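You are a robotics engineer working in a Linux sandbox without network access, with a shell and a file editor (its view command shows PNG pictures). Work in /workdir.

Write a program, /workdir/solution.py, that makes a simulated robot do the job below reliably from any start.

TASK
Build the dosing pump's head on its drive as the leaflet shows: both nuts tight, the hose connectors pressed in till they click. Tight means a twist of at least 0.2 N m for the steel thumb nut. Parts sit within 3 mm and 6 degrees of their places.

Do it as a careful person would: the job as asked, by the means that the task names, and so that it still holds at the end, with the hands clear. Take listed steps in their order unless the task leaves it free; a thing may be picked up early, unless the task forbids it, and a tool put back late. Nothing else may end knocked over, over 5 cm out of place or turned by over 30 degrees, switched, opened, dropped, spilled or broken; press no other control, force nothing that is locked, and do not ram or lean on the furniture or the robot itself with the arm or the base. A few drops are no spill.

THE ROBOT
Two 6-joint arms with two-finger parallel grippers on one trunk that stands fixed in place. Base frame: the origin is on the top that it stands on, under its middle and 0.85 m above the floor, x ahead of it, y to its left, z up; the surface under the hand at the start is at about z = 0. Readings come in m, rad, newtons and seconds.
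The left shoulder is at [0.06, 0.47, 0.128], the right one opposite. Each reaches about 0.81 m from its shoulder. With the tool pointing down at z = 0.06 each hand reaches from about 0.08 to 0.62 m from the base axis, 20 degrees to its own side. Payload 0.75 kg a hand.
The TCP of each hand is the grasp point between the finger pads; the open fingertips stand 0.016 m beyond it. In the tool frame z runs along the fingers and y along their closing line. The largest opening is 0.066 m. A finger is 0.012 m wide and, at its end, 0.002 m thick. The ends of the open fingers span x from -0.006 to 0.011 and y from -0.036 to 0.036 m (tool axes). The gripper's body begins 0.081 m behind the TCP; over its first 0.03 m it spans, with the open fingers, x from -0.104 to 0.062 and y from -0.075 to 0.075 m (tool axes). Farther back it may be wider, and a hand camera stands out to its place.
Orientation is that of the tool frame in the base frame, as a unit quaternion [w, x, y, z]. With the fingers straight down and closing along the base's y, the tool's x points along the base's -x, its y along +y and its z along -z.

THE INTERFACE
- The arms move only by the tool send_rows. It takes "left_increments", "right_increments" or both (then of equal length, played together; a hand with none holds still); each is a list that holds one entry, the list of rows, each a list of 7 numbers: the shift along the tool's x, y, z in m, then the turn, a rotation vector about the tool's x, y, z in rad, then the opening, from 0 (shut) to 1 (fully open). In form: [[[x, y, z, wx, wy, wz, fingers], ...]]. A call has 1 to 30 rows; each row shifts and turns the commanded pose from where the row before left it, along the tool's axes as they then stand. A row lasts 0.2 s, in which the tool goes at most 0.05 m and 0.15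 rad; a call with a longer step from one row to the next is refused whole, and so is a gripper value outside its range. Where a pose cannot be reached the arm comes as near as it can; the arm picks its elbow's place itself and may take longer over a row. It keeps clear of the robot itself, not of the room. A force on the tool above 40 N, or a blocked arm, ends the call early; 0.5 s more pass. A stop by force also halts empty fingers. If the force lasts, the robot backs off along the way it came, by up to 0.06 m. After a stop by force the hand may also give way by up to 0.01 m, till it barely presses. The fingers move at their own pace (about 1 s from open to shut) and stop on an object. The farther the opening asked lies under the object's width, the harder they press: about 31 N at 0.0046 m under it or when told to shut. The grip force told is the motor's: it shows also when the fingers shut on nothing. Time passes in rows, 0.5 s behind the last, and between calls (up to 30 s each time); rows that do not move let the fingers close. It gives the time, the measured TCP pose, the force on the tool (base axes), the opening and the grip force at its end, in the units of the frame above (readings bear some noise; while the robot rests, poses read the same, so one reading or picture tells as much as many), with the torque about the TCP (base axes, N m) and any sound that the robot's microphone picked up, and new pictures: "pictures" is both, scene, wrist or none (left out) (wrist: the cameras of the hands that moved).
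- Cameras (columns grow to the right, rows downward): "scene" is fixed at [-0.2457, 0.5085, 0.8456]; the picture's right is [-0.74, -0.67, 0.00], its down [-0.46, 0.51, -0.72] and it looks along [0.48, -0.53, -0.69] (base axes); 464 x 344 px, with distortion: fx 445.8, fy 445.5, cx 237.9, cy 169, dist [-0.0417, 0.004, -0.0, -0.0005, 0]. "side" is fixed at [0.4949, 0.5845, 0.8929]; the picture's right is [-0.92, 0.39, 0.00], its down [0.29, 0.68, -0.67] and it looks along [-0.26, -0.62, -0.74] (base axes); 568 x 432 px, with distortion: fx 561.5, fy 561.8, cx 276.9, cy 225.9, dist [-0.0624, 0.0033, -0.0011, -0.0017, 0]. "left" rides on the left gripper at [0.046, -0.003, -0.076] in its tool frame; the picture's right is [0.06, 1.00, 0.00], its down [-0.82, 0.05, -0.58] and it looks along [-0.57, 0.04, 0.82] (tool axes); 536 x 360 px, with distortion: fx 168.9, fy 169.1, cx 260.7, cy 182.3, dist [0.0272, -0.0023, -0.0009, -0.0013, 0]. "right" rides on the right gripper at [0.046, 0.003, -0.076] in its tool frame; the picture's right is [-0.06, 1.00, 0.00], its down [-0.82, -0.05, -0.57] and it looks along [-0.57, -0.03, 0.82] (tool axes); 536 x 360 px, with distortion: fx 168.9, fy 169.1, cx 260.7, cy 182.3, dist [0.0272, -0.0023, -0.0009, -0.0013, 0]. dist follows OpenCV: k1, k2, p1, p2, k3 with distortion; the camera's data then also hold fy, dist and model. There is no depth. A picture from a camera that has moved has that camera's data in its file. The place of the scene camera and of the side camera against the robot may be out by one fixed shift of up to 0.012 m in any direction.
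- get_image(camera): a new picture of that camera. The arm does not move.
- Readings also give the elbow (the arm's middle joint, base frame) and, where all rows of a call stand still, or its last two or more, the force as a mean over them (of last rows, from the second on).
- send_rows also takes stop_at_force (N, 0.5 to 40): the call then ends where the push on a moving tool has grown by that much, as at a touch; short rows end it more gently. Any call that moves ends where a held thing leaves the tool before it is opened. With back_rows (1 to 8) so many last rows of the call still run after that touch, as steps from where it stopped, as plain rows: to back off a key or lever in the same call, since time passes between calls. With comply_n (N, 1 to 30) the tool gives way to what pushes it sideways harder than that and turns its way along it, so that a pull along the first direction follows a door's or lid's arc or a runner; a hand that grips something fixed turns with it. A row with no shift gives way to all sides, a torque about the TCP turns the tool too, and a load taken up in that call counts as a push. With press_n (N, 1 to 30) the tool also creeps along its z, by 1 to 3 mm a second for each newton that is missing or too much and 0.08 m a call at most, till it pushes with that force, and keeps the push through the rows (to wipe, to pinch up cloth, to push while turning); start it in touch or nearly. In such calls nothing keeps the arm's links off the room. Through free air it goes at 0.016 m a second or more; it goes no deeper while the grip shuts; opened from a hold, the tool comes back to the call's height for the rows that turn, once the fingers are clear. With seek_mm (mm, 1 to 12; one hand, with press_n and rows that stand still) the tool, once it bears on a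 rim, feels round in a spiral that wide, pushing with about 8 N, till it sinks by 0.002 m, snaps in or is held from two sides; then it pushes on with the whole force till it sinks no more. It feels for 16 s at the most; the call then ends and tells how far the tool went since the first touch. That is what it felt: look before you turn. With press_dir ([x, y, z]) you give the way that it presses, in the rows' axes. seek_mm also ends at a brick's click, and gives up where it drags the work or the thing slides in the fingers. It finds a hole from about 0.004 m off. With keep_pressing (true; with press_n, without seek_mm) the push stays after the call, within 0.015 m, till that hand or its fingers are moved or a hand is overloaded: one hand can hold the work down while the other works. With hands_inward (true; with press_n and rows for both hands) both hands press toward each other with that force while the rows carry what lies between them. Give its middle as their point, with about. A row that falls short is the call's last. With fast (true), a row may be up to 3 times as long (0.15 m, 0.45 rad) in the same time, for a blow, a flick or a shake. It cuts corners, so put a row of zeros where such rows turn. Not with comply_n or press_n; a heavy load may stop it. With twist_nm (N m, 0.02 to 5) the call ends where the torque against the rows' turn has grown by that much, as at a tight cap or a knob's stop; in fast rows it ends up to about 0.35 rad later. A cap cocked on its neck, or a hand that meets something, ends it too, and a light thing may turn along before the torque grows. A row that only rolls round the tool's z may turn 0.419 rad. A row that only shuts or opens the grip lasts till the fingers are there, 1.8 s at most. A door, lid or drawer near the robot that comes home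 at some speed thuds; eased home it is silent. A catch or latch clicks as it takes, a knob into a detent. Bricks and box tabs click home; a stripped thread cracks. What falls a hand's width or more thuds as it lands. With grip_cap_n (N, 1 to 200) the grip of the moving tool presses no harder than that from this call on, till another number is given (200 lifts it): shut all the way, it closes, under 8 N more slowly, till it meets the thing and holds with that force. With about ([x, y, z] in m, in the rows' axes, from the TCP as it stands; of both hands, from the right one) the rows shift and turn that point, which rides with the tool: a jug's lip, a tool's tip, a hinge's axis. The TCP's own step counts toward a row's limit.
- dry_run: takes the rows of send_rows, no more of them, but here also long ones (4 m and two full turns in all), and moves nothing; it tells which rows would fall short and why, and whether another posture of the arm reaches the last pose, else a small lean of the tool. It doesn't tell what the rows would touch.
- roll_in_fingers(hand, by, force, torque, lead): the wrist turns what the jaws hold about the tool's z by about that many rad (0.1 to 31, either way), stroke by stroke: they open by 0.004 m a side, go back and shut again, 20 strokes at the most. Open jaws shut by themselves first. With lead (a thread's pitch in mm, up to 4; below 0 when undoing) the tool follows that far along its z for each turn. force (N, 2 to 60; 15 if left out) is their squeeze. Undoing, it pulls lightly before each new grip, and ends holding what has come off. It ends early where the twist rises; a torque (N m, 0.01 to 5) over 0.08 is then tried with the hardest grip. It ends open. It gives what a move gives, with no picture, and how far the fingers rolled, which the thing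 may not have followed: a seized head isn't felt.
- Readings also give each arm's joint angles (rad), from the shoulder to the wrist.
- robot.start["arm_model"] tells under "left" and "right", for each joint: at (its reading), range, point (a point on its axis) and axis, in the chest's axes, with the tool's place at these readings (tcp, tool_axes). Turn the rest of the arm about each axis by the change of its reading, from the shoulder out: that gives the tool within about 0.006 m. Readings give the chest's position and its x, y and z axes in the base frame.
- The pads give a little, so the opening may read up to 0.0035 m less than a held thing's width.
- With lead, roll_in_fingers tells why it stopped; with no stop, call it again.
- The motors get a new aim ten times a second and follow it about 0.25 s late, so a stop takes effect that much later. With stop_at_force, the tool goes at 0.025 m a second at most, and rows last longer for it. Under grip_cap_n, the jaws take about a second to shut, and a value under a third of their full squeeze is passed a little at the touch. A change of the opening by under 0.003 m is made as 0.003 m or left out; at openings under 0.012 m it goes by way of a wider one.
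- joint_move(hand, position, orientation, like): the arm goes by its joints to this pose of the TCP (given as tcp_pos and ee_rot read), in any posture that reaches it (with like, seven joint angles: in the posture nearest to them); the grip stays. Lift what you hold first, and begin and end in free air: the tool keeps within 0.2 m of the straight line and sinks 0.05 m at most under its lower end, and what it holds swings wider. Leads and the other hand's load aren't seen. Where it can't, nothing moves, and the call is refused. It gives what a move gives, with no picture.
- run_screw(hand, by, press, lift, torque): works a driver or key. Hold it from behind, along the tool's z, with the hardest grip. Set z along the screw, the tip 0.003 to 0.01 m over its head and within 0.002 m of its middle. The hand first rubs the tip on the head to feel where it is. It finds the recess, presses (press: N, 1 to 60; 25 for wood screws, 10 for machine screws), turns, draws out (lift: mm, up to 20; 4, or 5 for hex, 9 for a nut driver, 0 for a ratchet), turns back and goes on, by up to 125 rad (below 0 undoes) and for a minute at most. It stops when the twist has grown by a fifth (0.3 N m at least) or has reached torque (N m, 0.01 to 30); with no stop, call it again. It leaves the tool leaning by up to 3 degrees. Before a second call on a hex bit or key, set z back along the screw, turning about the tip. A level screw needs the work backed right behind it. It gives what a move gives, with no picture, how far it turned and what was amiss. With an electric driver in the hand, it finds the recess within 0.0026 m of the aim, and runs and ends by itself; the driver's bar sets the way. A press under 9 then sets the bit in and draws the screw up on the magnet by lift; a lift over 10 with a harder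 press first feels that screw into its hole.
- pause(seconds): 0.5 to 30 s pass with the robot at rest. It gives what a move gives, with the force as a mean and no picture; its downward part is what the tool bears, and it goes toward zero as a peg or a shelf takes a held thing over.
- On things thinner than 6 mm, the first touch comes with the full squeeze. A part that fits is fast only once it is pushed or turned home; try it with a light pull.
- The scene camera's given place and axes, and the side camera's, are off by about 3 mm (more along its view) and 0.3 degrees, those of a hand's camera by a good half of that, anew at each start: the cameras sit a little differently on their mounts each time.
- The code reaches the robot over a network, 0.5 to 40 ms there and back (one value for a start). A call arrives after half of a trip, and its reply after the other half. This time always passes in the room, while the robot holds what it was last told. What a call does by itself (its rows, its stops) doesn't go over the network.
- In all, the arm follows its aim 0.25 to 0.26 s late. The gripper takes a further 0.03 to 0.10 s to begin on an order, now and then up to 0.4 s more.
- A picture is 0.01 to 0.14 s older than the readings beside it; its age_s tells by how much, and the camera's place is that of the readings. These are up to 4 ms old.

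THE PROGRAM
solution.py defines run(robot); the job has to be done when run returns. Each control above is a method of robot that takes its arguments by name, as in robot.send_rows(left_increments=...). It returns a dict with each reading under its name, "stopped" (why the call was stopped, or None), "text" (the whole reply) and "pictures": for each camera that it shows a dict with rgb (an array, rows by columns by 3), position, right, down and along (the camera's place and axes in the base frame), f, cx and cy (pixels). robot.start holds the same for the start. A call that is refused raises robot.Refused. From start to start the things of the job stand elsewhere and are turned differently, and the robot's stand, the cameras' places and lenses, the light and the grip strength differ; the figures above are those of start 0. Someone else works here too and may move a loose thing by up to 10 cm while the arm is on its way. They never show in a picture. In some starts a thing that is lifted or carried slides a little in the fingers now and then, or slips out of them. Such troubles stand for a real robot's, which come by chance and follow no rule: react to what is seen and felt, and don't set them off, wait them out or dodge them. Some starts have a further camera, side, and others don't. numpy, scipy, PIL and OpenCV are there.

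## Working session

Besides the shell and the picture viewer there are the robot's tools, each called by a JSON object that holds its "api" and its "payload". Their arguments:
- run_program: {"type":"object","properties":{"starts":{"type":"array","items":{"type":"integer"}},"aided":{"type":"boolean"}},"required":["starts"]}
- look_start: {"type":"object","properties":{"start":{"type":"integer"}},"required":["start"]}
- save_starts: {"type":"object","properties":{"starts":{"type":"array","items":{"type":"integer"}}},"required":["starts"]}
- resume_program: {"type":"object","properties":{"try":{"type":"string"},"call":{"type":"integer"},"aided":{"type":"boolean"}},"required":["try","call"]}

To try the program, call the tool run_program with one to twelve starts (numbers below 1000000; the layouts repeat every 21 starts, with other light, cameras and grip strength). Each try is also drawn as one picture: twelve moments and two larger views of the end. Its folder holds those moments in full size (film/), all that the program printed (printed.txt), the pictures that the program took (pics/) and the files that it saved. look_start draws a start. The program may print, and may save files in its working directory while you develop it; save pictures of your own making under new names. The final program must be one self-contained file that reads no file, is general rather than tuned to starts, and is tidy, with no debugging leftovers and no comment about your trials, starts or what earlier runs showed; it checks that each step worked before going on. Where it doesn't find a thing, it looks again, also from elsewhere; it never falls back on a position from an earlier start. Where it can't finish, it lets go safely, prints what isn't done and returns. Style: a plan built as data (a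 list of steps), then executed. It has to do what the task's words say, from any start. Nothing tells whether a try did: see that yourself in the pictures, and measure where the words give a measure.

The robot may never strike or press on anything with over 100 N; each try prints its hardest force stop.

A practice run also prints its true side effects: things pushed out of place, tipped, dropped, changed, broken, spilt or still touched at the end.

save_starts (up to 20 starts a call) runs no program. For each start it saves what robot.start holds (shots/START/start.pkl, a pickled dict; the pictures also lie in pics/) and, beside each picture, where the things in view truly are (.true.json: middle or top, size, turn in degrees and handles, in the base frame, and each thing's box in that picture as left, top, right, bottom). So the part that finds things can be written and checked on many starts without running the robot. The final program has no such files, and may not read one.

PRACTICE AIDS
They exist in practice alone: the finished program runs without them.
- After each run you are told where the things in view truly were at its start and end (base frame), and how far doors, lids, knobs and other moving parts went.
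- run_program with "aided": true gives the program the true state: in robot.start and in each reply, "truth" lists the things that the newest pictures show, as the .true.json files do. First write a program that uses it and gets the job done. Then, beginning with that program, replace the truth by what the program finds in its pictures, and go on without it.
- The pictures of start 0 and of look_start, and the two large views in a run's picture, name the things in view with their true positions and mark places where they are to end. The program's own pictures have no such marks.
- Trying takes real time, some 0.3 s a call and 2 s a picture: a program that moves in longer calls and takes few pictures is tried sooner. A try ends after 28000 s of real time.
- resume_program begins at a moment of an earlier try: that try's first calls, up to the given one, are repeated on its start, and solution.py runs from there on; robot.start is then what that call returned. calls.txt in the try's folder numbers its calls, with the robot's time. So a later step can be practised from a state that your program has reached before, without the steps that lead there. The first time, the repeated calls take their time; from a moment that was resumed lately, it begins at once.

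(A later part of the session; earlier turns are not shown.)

{"api": "run_program", "payload": {"starts": [0,12], "aided": true}}

```text
start 0: the program ran to its end; ended at 51 s after 52 calls; force stops 0; side effects: none; picture: runs/009_start0/film.png
truly, at the start (base frame, m): pump drive middle [0.323, -0.087, 0.067], turned -90.0 degrees; pump rotor middle [0.369, -0.229, 0.025], turned -45.0 degrees; pump roller middle [0.301, 0.029, 0.017], turned -4.0 degrees; pump roller middle [0.385, 0.016, 0.017], turned -99.0 degrees; pump roller middle [0.487, -0.305, 0.009], turned 10.0 degrees; pump roller middle [0.488, -0.27, 0.009], turned -25.0 degrees; rotor disc middle [0.391, -0.339, 0.013], turned 145.0 degrees; tube cassette middle [0.355, 0.113, 0.038], turned -90.0 degrees; pump cover middle [0.177, 0.149, 0.021], turned 30.0 degrees; steel thumb nut middle [0.199, 0.011, 0.016], turned -22.0 degrees; hose connector middle [0.274, -0.198, 0.015], turned -74.0 degrees; steel thumb nut middle [0.282, -0.273, 0.016], turned -180.0 degrees; hose connector middle [0.265, -0.463, 0.007], turned 175.0 degrees; water bottle cap middle [0.52, 0.49, 0.164], turned -85.0 degrees; small beaker middle [0.39, 0.495, 0.034], turned -120.0 degrees; lab beaker middle [0.38, 0.39, 0.048], turned -70.0 degrees
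truly, at the end (base frame, m): pump drive middle [0.323, -0.087, 0.067], turned -90.0 degrees; pump rotor middle [0.328, -0.087, 0.088], turned 1.0 degrees; pump roller middle [0.301, 0.029, 0.017], turned -4.0 degrees; pump roller middle [0.348, -0.087, 0.089], turned 0.0 degrees; pump roller middle [0.487, -0.305, 0.009], turned 10.0 degrees; pump roller middle [0.488, -0.27, 0.009], turned -25.0 degrees; rotor disc middle [0.391, -0.339, 0.013], turned 145.0 degrees; tube cassette middle [0.355, 0.113, 0.038], turned -90.0 degrees; pump cover middle [0.177, 0.149, 0.021], turned 30.0 degrees; steel thumb nut middle [0.199, 0.011, 0.016], turned -22.0 degrees; hose connector middle [0.274, -0.198, 0.015], turned -74.0 degrees; steel thumb nut middle [0.282, -0.273, 0.016], turned -180.0 degrees; hose connector middle [0.265, -0.463, 0.007], turned 175.0 degrees; pump kit board middle [0.308, -0.087, 0.01], turned -90.0 degrees; pump leaflet middle [0.558, -0.024, 0.133], turned -90.0 degrees; lab beaker middle [0.38, 0.39, 0.048], turned -70.0 degrees
5 q [ 0.97  1.02  0.56  0.03  1.57 -0.42] [ 0.91  0.46  1.34  0.03  1.35 -2.2 ] 0.7
[30 33] hover 0.99 fit 0.99 45 [-0.26 -0.31  0.  ] [-0.09 -0.11 -0.  ]
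[32 34] down 1.0 fit 0.88 40 err [ 0.45  1.11 -1.16] [ 0.04 -0.17 -0.33] vis-read [0.32 0.05 0.47]
[34 35] down 1.0 fit 0.9 45 err [-0.31 -1.12 -1.56] [-0.29  0.28  0.1 ] vis-read [-0.35 -0.04 -0.47]
[36 36] down 0.0 fit 0.84 40 err [-0.33 -0.65  0.31] [-0.16 -0.06  0.16] vis-read [ 0.  0. -0.]
[37 37] grip 14.8 30.0
[39 39] lifted st 1.0 fit 0.89 32 slip [-1.26 -0.1  -0.32] [ 0.01 -1.45 -0.  ] vis-read [-0.46  0.23  0.69] at [ 56.57 102.59  44.85] tilt 0.97
[41 43] over st 0.91 fit 0.87 32 slip [-0.    0.03  0.06] [-0.03  0.83 -0.  ] vis-read [-0.21 -0.2   0.89] at [ 20.57  -1.13 117.08] tilt 0.63
[41 43]    err [-0.56  1.19  0.42] [0.1  0.62 0.  ]
[43 44] over st 0.89 fit 0.89 32 slip [-0.01  0.02  0.04] [0.01 0.17 0.  ] vis-read [ 0.03 -0.66  0.35] at [ 20.87  -0.56 117.62] tilt 0.15
[43 44]    err [-0.85  0.61 -0.12] [-0.09  0.12  0.  ]
[45 45] over st 0.89 fit 0.83 32 slip [-0.01  0.02  0.03] [ 0.04 -0.01  0.  ] vis-read [-0.09 -0.78 -0.16] at [ 20.     0.61 118.27] tilt 0.26
[45 45]    err [ 0.02 -0.55 -0.77] [-0.25  0.05 -0.  ]
[46 46] lowered F [1.3, 1.6, 4.4] lag [ 3.86 -3.15 -2.47 -5.19  0.77  4.39]
[47 46] low st 0.91 fit 0.9 32 slip [-0.03 -0.01  0.13] [0.01 0.06 0.  ] vis-read [-0.27 -0.84  0.2 ] at [ 19.77   0.57 106.84] tilt 0.25
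[47 46]    left [ 0.24 -0.51 -0.34] [-0.24  0.06  0.04]
[48 48] lowered F [1.4, 1.1, 4.7] lag [ 1.42 -2.93 -3.04 -4.98 -1.06  1.67]
[49 48] low st 0.95 fit 0.8 13 slip [ 0.03 -0.03  0.17] [-0.08  1.25  0.  ] vis-read [-0.12 -0.59  0.54] at [19.75  0.58 88.51] tilt 1.37
[49 48]    left [ 0.26 -0.52 -0.21] [-0.14  1.36 -0.04]
[52 51] released 0.87 [19.73  0.42 88.56] tilt 1.17 yaw -0.21
Traceback (most recent call last):
  File "solution.py", line 1045, in run
    try: main(r)
         ~~~~^^^
  File "solution.py", line 1205, in main
    p = apply(rotor.T, np.r_[pin, 0]); job.mount(get(job, 'roller'), yaws((*p[:2], 88.3), 24), 25.2, ['right'])
                                       ~~~~~~~~~^^^^^^^^^^^^^^^^^^^^^^^^^^^^^^^^^^^^^^^^^^^^^^^^^^^^^^^^^^^^^^^
  File "solution.py", line 1158, in mount
    plan = self.pick(part, goals, depth + 24, hands, tilts); arm = plan.arm
  File "solution.py", line 1090, in pick
    arm = plan.arm; grip = part.T @ plan.grip
          ^^^^^^^^
AttributeError: 'NoneType' object has no attribute 'arm'
real 131 in calls 127 pictures 24 27

start 12: the program ran to its end; ended at 29 s after 28 calls; force stops 0; side effects: none; picture: runs/009_start12/film.png
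truly, at the start (base frame, m): pump drive middle [0.31, -0.058, 0.067], turned -92.0 degrees; pump rotor middle [0.38, -0.199, 0.025], turned -169.0 degrees; pump roller middle [0.458, -0.117, 0.009], turned -28.0 degrees; pump roller middle [0.467, -0.359, 0.009], turned 155.0 degrees; pump roller middle [0.459, -0.18, 0.009], turned 10.0 degrees; pump roller middle [0.303, -0.319, 0.017], turned -71.0 degrees; rotor disc middle [0.383, -0.31, 0.013], turned 101.0 degrees; tube cassette middle [0.389, 0.12, 0.038], turned -115.0 degrees; pump cover middle [0.187, 0.157, 0.021], turned -154.0 degrees; steel thumb nut middle [0.178, 0.031, 0.016], turned 124.0 degrees; hose connector middle [0.181, -0.38, 0.008], turned -129.0 degrees; steel thumb nut middle [0.319, -0.431, 0.008], turned 126.0 degrees; hose connector middle [0.208, -0.234, 0.015], turned -36.0 degrees; water bottle cap middle [0.52, 0.49, 0.164], turned -85.0 degrees; small beaker middle [0.39, 0.495, 0.034], turned -120.0 degrees; lab beaker middle [0.38, 0.39, 0.048], turned -70.0 degrees
truly, at the end (base frame, m): pump drive middle [0.31, -0.058, 0.067], turned -92.0 degrees; pump rotor middle [0.315, -0.058, 0.088], turned 176.0 degrees; pump roller middle [0.458, -0.117, 0.009], turned -28.0 degrees; pump roller middle [0.467, -0.359, 0.009], turned 155.0 degrees; pump roller middle [0.459, -0.18, 0.009], turned 10.0 degrees; pump roller middle [0.303, -0.319, 0.017], turned -71.0 degrees; rotor disc middle [0.383, -0.31, 0.013], turned 101.0 degrees; tube cassette middle [0.389, 0.12, 0.038], turned -115.0 degrees; pump cover middle [0.187, 0.157, 0.021], turned -154.0 degrees; steel thumb nut middle [0.178, 0.031, 0.016], turned 124.0 degrees; hose connector middle [0.181, -0.38, 0.008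], turned -129.0 degrees; steel thumb nut middle [0.319, -0.431, 0.008], turned 126.0 degrees; hose connector middle [0.208, -0.234, 0.015], turned -36.0 degrees; pump kit board middle [0.295, -0.058, 0.01], turned -92.0 degrees; blank tube middle [0.222, 0.377, 0.055], turned -90.0 degrees; lab beaker middle [0.38, 0.39, 0.048], turned -70.0 degrees
[2 3] survey 0.87
[4 5] survey 0.66
[6 7] survey 0.8
[8 10] survey 0.82
[8 10] shaft 0.82 30 -1.74
[8 10] plan rotor right cost 2.5 q [ 0.69  0.39  1.73  0.01  1.07 -0.57] [ 1.    0.51  1.3   0.01  1.38 -0.04] 1.3
[10 13] hover 0.91 fit 0.85 101 [ 0.35 -1.25 -0.09] [-0.1  -0.42  0.63]
[12 15] down 1.0 fit 0.72 101 err [0.12 0.21 1.35] [ 0.11 -0.12 -0.16] vis-read [-0.07 -0.   -0.05]
[13 16] grip 54.7 33.1
[15 18] lifted st 1.0 fit 0.75 100 slip [-0.55 -0.07 -0.45] [-1.57  0.02  0.04] vis-read [0.15 0.34 0.58] at [  70.56 -138.78   41.48] tilt 1.31
[17 21] over st 0.94 fit 0.62 101 slip [-0.05 -0.23  0.37] [-0.33  0.79 -0.46] vis-read [-0.46  1.11  1.81] at [ -1.06   2.07 119.44] tilt 0.52
[17 21]    err [ 1.06 -2.07 -2.04] [ 0.44 -0.28 -0.25]
[19 22] over st 0.92 fit 0.65 104 slip [-0.17  0.01  0.2 ] [-0.02  0.07 -0.51] vis-read [0.04 0.67 1.8 ] at [  2.29  -1.32 115.82] tilt 0.57
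[19 22]    err [-2.29  1.32  1.58] [ 0.52 -0.23 -0.  ]
[21 23] over st 0.94 fit 0.66 103 slip [0.02 0.04 0.05] [-0.21 -0.23  0.15] vis-read [0.06 0.64 1.58] at [ -0.08  -0.01 117.49] tilt 0.39
[21 23]    err [ 0.08  0.01 -0.09] [-0.37 -0.14  0.14]
[22 24] lowered F [1.5, 1.5, 3.2] lag [ 3.85  1.86 -8.72 -1.93  4.49  5.12]
[23 24] low st 0.9 fit 0.68 102 slip [0.   0.02 0.07] [ 0.21 -0.37  0.08] vis-read [-0.09  1.21  1.56] at [  0.03   0.15 107.08] tilt 0.88
[23 24]    left [-0.03 -0.15 -0.68] [-0.6   0.65 -0.01]
[24 26] lowered F [1.2, 2.1, 4.0] lag [-1.79  1.68 -4.16  3.34  1.35  0.99]
[25 26] low st 0.84 fit 0.59 81 slip [-0.17 -0.14 -0.05] [-0.15  0.57 -0.19] vis-read [-0.75  1.63  1.74] at [ 0.5   0.22 77.67] tilt 0.26
[25 26]    left [-0.5  -0.22 -2.27] [ 0.12 -0.23 -0.07]
[28 29] released 0.66 [ 0.46  0.22 74.11] tilt 0.83 yaw -179.77
[28 29] == state rotor call 28
Traceback (most recent call last):
  File "solution.py", line 1045, in run
    try: main(r)
         ~~~~^^^
  File "solution.py", line 1205, in main
    p = apply(rotor.T, np.r_[pin, 0]); job.mount(get(job, 'roller'), yaws((*p[:2], 88.3), 24), 25.2, ['right'])
                                       ~~~~~~~~~^^^^^^^^^^^^^^^^^^^^^^^^^^^^^^^^^^^^^^^^^^^^^^^^^^^^^^^^^^^^^^^
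  File "solution.py", line 1158, in mount
    plan = self.pick(part, goals, depth + 24, hands, tilts); arm = plan.arm
  File "solution.py", line 1090, in pick
    arm = plan.arm; grip = part.T @ plan.grip
          ^^^^^^^^
AttributeError: 'NoneType' object has no attribute 'arm'
real 79 in calls 75 pictures 13 14
```

```bash
cd /workdir; ls; wc -l s/*.py x/*.py
```

```text
an1.py
armcal.py
ba1.py
ba2.py
ba3.py
ba4.py
cam.py
dev.py
edge.py
kin.py
pics
rect.py
runs
s
shots
solution.py
src
start0
t1.py
tl.py
v
x
   96 s/10_geo.py
  247 s/20_shape.py
  140 s/30_vision.py
  190 s/40_calib.py
  127 s/50_arm.py
  208 s/60_plan.py
  152 x/exp1.py
   40 x/harness.py
   15 x/m1.py
 1215 total
```

```bash
cd /workdir; cat s/10_geo.py s/20_shape.py
```

```text
"""Builds the dosing pump's head on its drive, as the leaflet shows.

Lengths are in mm and angles in rad. Places are given in the station frame: its origin lies on the
table under the drive's shaft, x points away from the robot, y to the left and z up.
"""
from dataclasses import dataclass, field
from functools import cache, cached_property
from itertools import product

import cv2
import numpy as np
from scipy.ndimage import gaussian_filter1d, maximum_filter

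X, Y, Z = np.eye(3)
DEG = np.pi / 180
HANDS = ('right', 'left')


class Failed(Exception):
    """A step did not work out."""


# ---------------------------------------------------------------------------------- geometry

def turn(vector):
    return cv2.Rodrigues(np.array(vector, float))[0]


def turn_vector(R):
    return cv2.Rodrigues(np.ascontiguousarray(R))[0].ravel()


def unit(v):
    return v / np.maximum(np.linalg.norm(v, axis=-1, keepdims=True), 1e-12)


def length(v):
    return float(np.linalg.norm(v))


def angle(a, b):
    return float(np.arccos(np.clip(unit(a) @ unit(b), -1, 1)))


def heading(v):
    return float(np.arctan2(v[1], v[0]))


def wrap(a, period=2 * np.pi):
    return (a + period / 2) % period - period / 2


def swing(a, b):
    """The shortest turn that takes direction a to direction b."""
    axis = np.cross(a, b)
    return turn(unit(axis if length(axis) > 1e-9 else np.cross(a, [.3, .5, .8])) * angle(a, b))


def pose(place=(0, 0, 0), R=np.eye(3)):
    T = np.eye(4)
    T[:3, :3], T[:3, 3] = R, place
    return T


def inverse(T):
    return pose(-T[:3, :3].T @ T[:3, 3], T[:3, :3].T)


def apply(T, points):
    return points @ T[:3, :3].T + T[:3, 3]


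def shifted(T, shift):
    return pose(T[:3, 3] + shift, T[:3, :3])


def nudged(T, twist):
    """T shifted by twist[:3] and turned about its own origin by twist[3:]."""
    return pose(T[:3, 3] + twist[:3], turn(twist[3:]) @ T[:3, :3])


def twist_to(A, B):
    return np.r_[B[:3, 3] - A[:3, 3], turn_vector(B[:3, :3] @ A[:3, :3].T)]


def facing(yaw, pitch=0.0):
    """Tool axes with the fingers down and the camera looking toward yaw; pitch tips them forward."""
    return turn(yaw * Z) @ turn(-pitch * Y) @ np.diag([-1.0, 1.0, -1.0])


def spread(*deviations):
    return np.diag(np.square(np.concatenate([np.atleast_1d(d) for d in deviations]), dtype=float))


def rectangle(half_x, half_y, x=0.0, y=0.0):
    return [(x + i * half_x, y + j * half_y) for i, j in ((-1, -1), (1, -1), (1, 1), (-1, 1))]


# ------------------------------------------------------------------------------------ shapes

# How the inner side of an edge differs from its outer side, as weights on red, green and blue.
CUES = {'bright': (1 / 3, 1 / 3, 1 / 3), 'dark': (-1 / 3, -1 / 3, -1 / 3), 'red': (1, -.5, -.5),
        'green': (-.6, 1.2, -.6), 'blue': (-.5, -.5, 1), 'not red': (-.8, 0, 0),
        'not blue': (0, 0, -.8), 'cream': (.6, .4, -.3), 'any': (0, 0, 0), 'stripe': (0, 0, 0)}
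CUE = {name: i for i, name in enumerate(CUES)} | {None: -1}
CUE_WEIGHTS = np.array(list(CUES.values()), np.float32)


class Shape:
    """Edges that show in a picture, and solids that hide things and stand in the hand's way.

    An edge lies between two faces. It has one cue for when it is the outline (one face shows) and
    one for when it is a crease (both show).
    """

    def __init__(self):
        self.edges, self.barrels, self.boxes, self.posts = np.zeros((0, 14)), [], [], []

    def _add(self, points, along, face, side, outline, crease):
        columns = [np.broadcast_to(v, points.shape) for v in (points, along, face, side)]
        cues = np.broadcast_to([CUE[outline], CUE[crease]], (len(points), 2))
        self.edges = np.vstack([self.edges, np.hstack(columns + [cues])])

    def line(self, a, b, face, side, outline, crease, count):
        a, b = np.array(a, float), np.array(b, float)
        self._add(a + (np.arange(count)[:, None] + .5) / count * (b - a), unit(b - a), face, side, outline, crease)

    def rim(self, centre, radius, face, outline, crease, count, arc=(0, 2 * np.pi), outward=1):
        a = arc[0] + (np.arange(count) + .5) / count * (arc[1] - arc[0])
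        out = np.c_[np.cos(a), np.sin(a), 0 * a]
        self._add(centre + radius * out, np.cross(Z, out), face, outward * out, outline, crease)

    def spot(self, centre, radius, face, cue, count):
        """A round mark or hole in a flat face."""
        self.rim(centre, radius, face, None, cue, count, outward=1e-3)

    def border(self, corners, z, face, outline, crease, counts, trim, outward=1):
        for i, (a, b) in enumerate(zip(corners, corners[1:] + corners[:1])):
            a, b = np.r_[a, z], np.r_[b, z]
            along = unit(b - a)
            self.line(a + trim * along, b - trim * along, face, outward * np.cross(along, Z), outline, crease,
                      counts[i % len(counts)])

    def barrel(self, centre, low, high, cue, count):
        """The two outlines of an upright round wall; low and high are (z, radius)."""
        share = (np.arange(count) + .5) / count
        z, radius = (np.array(low) + share[:, None] * np.subtract(high, low)).T
        self.barrels.append((np.array(centre, float), z, radius, (high[1] - low[1]) / (high[0] - low[0]), CUE[cue]))

    def box(self, low, high):
        self.boxes.append((np.minimum(low, high).astype(float), np.maximum(low, high).astype(float)))

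    def post(self, centre, radius, low, high):
        self.posts.append((np.array(centre, float), radius, low, high))

    def contour(self, eye):
        """Edge points that face the eye: their places, directions, outward directions and cues."""
        points, along, face, side = np.hsplit(self.edges[:, :12], 4)
        sight = unit(eye - points)
        flat = np.linalg.norm(side, axis=1) < .5
        a = (face * sight).sum(1)
        b = np.where(flat, a, (side * sight).sum(1))
        both = (a > 0) & (b > 0)
        cue = np.where(both, self.edges[:, 13], np.where((a > 0) | (b > 0), self.edges[:, 12], -1))
        cue[(abs(a) < .1) | (abs(b) < .08)] = -1
        rows = [np.c_[points, along, np.where(both[:, None], unit(side), face + side), cue]]
        for centre, z, radius, slope, cue in self.barrels:
            away = eye[:2] - centre
            cosine = (radius + slope * (eye[2] - z)) / max(length(away), 1e-6)
            for sign in (1, -1):
                a = heading(away) + sign * np.arccos(np.clip(cosine, -1, 1))
                out = np.c_[np.cos(a), np.sin(a), 0 * a]
                rows.append(np.c_[centre + radius[:, None] * out[:, :2], z, Z + slope * out, out,
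                                  np.where(abs(cosine) < .9, cue, -1)])
        rows = np.vstack(rows)
        rows = rows[rows[:, 9] >= 0]
        return rows[:, :3], rows[:, 3:6], rows[:, 6:9], rows[:, 9].astype(int)

    def hides(self, points, eye, margin):
        sight = eye - points
        sight[abs(sight) < 1e-9] = 1e-9
        hidden = np.zeros(len(points), bool)
        for low, high in self.boxes:
            a, b = (low - margin - points) / sight, (high + margin - points) / sight
            hidden |= np.minimum(np.maximum(a, b).min(1), 1) > np.maximum(np.minimum(a, b).max(1), 0) + 1e-6
        for centre, radius, low, high in self.posts:
            off = points[:, :2] - centre
            square, mixed = (sight[:, :2] ** 2).sum(1), (off * sight[:, :2]).sum(1)
            root = np.sqrt(np.maximum(mixed ** 2 - square * ((off ** 2).sum(1) - (radius + margin) ** 2), 0))
            a, b = (low - margin - points[:, 2]) / sight[:, 2], (high + margin - points[:, 2]) / sight[:, 2]
            enter = np.maximum((-mixed - root) / square, np.minimum(a, b))
            leave = np.minimum((-mixed + root) / square, np.maximum(a, b))
            hidden |= np.minimum(leave, 1) > np.maximum(enter, 0) + 1e-6
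        return hidden

    def distance(self, points):
        """How far each point is from the solids; negative inside."""
        beyond = [np.maximum(low - points, points - high) for low, high in self.boxes]
        beyond += [np.c_[np.linalg.norm(points[:, :2] - centre, axis=1) - radius,
                         np.maximum(low - points[:, 2], points[:, 2] - high)]
                   for centre, radius, low, high in self.posts]
        return np.min([np.linalg.norm(np.maximum(b, 0), axis=1) + np.minimum(b.max(1), 0) for b in beyond], axis=0)

    @cached_property
    def bounds(self):
        return self.skin.min(0), self.skin.max(0)

    @cached_property
    def skin(self):
        """Points on the solids' edges."""
        ring = np.c_[np.cos(np.arange(12) * np.pi / 6), np.sin(np.arange(12) * np.pi / 6)]
        points = [np.c_[centre + radius * ring, np.full(12, z)]
                  for centre, radius, low, high in self.posts for z in (low, high)]
        for low, high in self.boxes:
            steps = [np.linspace(a, b, min(int((b - a) / 14) + 2, 12)) for a, b in zip(low, high)]
            points.append(np.array(list(product(steps[0], steps[1], (low[2], high[2])))))
        return np.vstack(points)


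BOARD_TOP, DRIVE_TOP, SHAFT_TOP, STUD_TOP = 8.0, 70.0, 109.0, 126.0
BOARD_LOW, BOARD_HIGH = np.array([-145.0, -310.0]), np.array([105.0, 310.0])
STUDS = [np.array([0.0, -49.0]), np.array([0.0, 49.0])]
PORTS = [np.array([-52.0, -46.0]), np.array([-52.0, 46.0])]
PINS = [20.5 * np.array(way) for way in ((1, 0), (0, 1), (-1, 0), (0, -1))]


def station_shape():
    """The drive with its studs, the board under it and the small block on the board."""
    s = Shape()
    s.border(rectangle(69.2, 74.3, x=-5.3), 69.2, Z, 'bright', None, [20], trim=8)
    s.border(rectangle(120, 305, x=-20), BOARD_TOP, Z, None, 'stripe', [24, 60], trim=6, outward=1e-3)
    for stud in STUDS:
        s.barrel(stud, (74, 2.7), (110, 2.7), 'dark', 8)
        s.post(stud, 2.8, DRIVE_TOP, STUD_TOP)
    s.box((-74.5, -74.3, 0), (64, 74.3, 69))
    s.box((-82, -60, 15), (-74, 60, 60))
    s.box((*BOARD_LOW, -10), (*BOARD_HIGH, BOARD_TOP))
    s.box((-107.5, -292, 0), (-82.5, -223, 20))
    s.post((0, 0), 6.5, DRIVE_TOP, SHAFT_TOP)
    return s


def shaft_shape():
    s = Shape()
    sides = [-Y, X, Y, -X]
    for i, corner in enumerate(rectangle(5, 5)):
        s.line((*corner, 78), (*corner, 103), sides[i - 1], sides[i], 'any', 'any', 10)
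    s.box((-5, -5, DRIVE_TOP), (5, 5, 107))
    return s


def wheel_shape(colour, pins):
    """The rotor (with pins) or the disc (with holes for them); the origin is the plate's middle."""
    s = Shape()
    s.rim((0, 0, 4.4), 28, Z, colour, 'bright', 48)
    s.rim((0, 0, -4.4), 28, -Z, colour, None, 48)
    s.border(rectangle(5.3, 5.3), 4.4, Z, None, 'not ' + colour, [4], trim=1.2, outward=1e-3)
    s.post((0, 0), 28, -4.4, 4.4)
    for pin in PINS:
        if pins:
            s.barrel(pin, (9, 2.7), (24, 2.7), 'any', 6)
            s.post(pin, 2.7, 4, 29)
        else:
            s.spot((*pin, 4.4), 3.25, Z, 'not ' + colour, 10)
    return s


def ring_shape(radius, height, bore, face_cue, wall_cue):
    """A roller or a nut; the origin is its middle."""
    s = Shape()
    for face in (Z, -Z):
        s.rim(face * height / 2, radius, face, face_cue, 'any', 26)
        s.spot(face * height / 2, bore, face, 'dark', 12)
    s.barrel((0, 0), (2 - height / 2, radius), (height / 2 - 2, radius), wall_cue, 5)
    s.post((0, 0), radius, -height / 2, height / 2)
    return s


def cassette_shape():
    """The origin lies in its underside, on the shaft's axis."""
    s = Shape()
    for side, stud, port in zip((-1, 1), STUDS, PORTS):
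        s.spot((*stud, 39), 2.9, Z, 'dark', 12)
        s.spot((*port, 39), 9.16, Z, 'bright', 24)
        s.spot((*port, 39), 3.5, Z, 'dark', 12)
        s.line((-60, side * 33.45, 39), (0, side * 33.45, 39), Z, -side * Y, 'any', 'bright', 12)
        s.line((-60, side * 62.2, 39), (44, side * 62.2, 39), Z, side * Y, 'any', 'bright', 16)
        s.line((-66, side * 36, 39), (-66, side * 57, 39), Z, -X, 'any', 'bright', 5)
        s.line((50, side * 20, 39), (50, side * 56, 39), Z, X, 'any', 'bright', 7)
        s.box((-66, side * 33.5, 0), (50, side * 62, 39))
        s.box((24, side * 24, 0), (50, side * 34, 39))
    s.rim((0, 0, 39), 33.45, Z, 'any', 'bright', 16, arc=(-np.pi / 2, np.pi / 2), outward=-1)
    s.border(rectangle(6, 16, x=44), 58.5, Z, 'any', 'bright', [3, 8], trim=2)
    s.box((33.5, -34, 0), (50, 34, 39))
    s.box((38, -16, 39), (50, 16, 58.5))
    return s


def cover_shape():
    """The origin is the middle of its underside."""
    s = Shape()
    s.border(rectangle(34, 62), 3, Z, 'any', 'any', [10, 20], trim=9)
    for stud in STUDS:
        s.spot((*stud, 4), 3.2, Z, 'any', 12)
    s.rim((0, 0, 26), 8, Z, 'blue', 'bright', 24)
    s.barrel((0, 0), (8, 8), (24, 8), 'blue', 6)
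    s.box((-34, -62, 0), (34, 62, 4))
    s.post((0, 0), 8, 4, 26)
    return s


def connector_shape():
    """The origin is its middle; the plug points down and the barb up."""
    s = Shape()
    s.rim((0, 0, -18), 2.6, -Z, 'green', None, 8)
    s.barrel((0, 0), (-16, 3.3), (-9.5, 3.3), 'green', 4)
    s.rim((0, 0, -8), 6.9, -Z, 'green', None, 20)
    s.barrel((0, 0), (-7, 6.9), (5, 6.9), 'green', 7)
    s.rim((0, 0, 6), 6.9, Z, 'green', None, 20)
    s.barrel((0, 0), (9.5, 3.2), (16.5, 2.1), 'green', 5)
    s.rim((0, 0, 18), 1.7, Z, 'green', None, 6)
    s.post((0, 0), 3.3, -17.5, -8)
    s.post((0, 0), 6.9, -8, 6)
    s.post((0, 0), 2.1, 6, 17.5)
    return s


def finger_shape():
    """The outline of the open fingers' ends as the hand's camera sees it, in the tool frame."""
    s = Shape()
    lines = [((-4, 34.56, 16), (-12.5, 35.98, -18), (0, -1, 0), 20),
             ((8.14, 37, 17), (12.97, 48.5, -8), (1, 1, 0), 20),
             ((-2, 33.73, 18.3), (3, 33.87, 18.8), (0, -1, 0), 4)]
    for (a, b, out, count), mirror in product(lines, ([1, 1, 1], [1, -1, 1])):
        a, b, out = np.multiply([a, b, out], mirror)
        s.line(a, b, unit([46, 0, -76] - a), 1e-3 * out, None, 'dark', count)
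    return s


STATION, SHAFT, FINGERS = station_shape(), shaft_shape(), finger_shape()
SHAPES = {'rotor': wheel_shape('blue', pins=True), 'disc': wheel_shape('red', pins=False),
          'roller': ring_shape(8, 17, 3, 'any', 'any'), 'nut': ring_shape(12.7, 16, 2.9, 'any', 'any'),
          'cassette': cassette_shape(), 'cover': cover_shape(), 'connector': connector_shape()}
```

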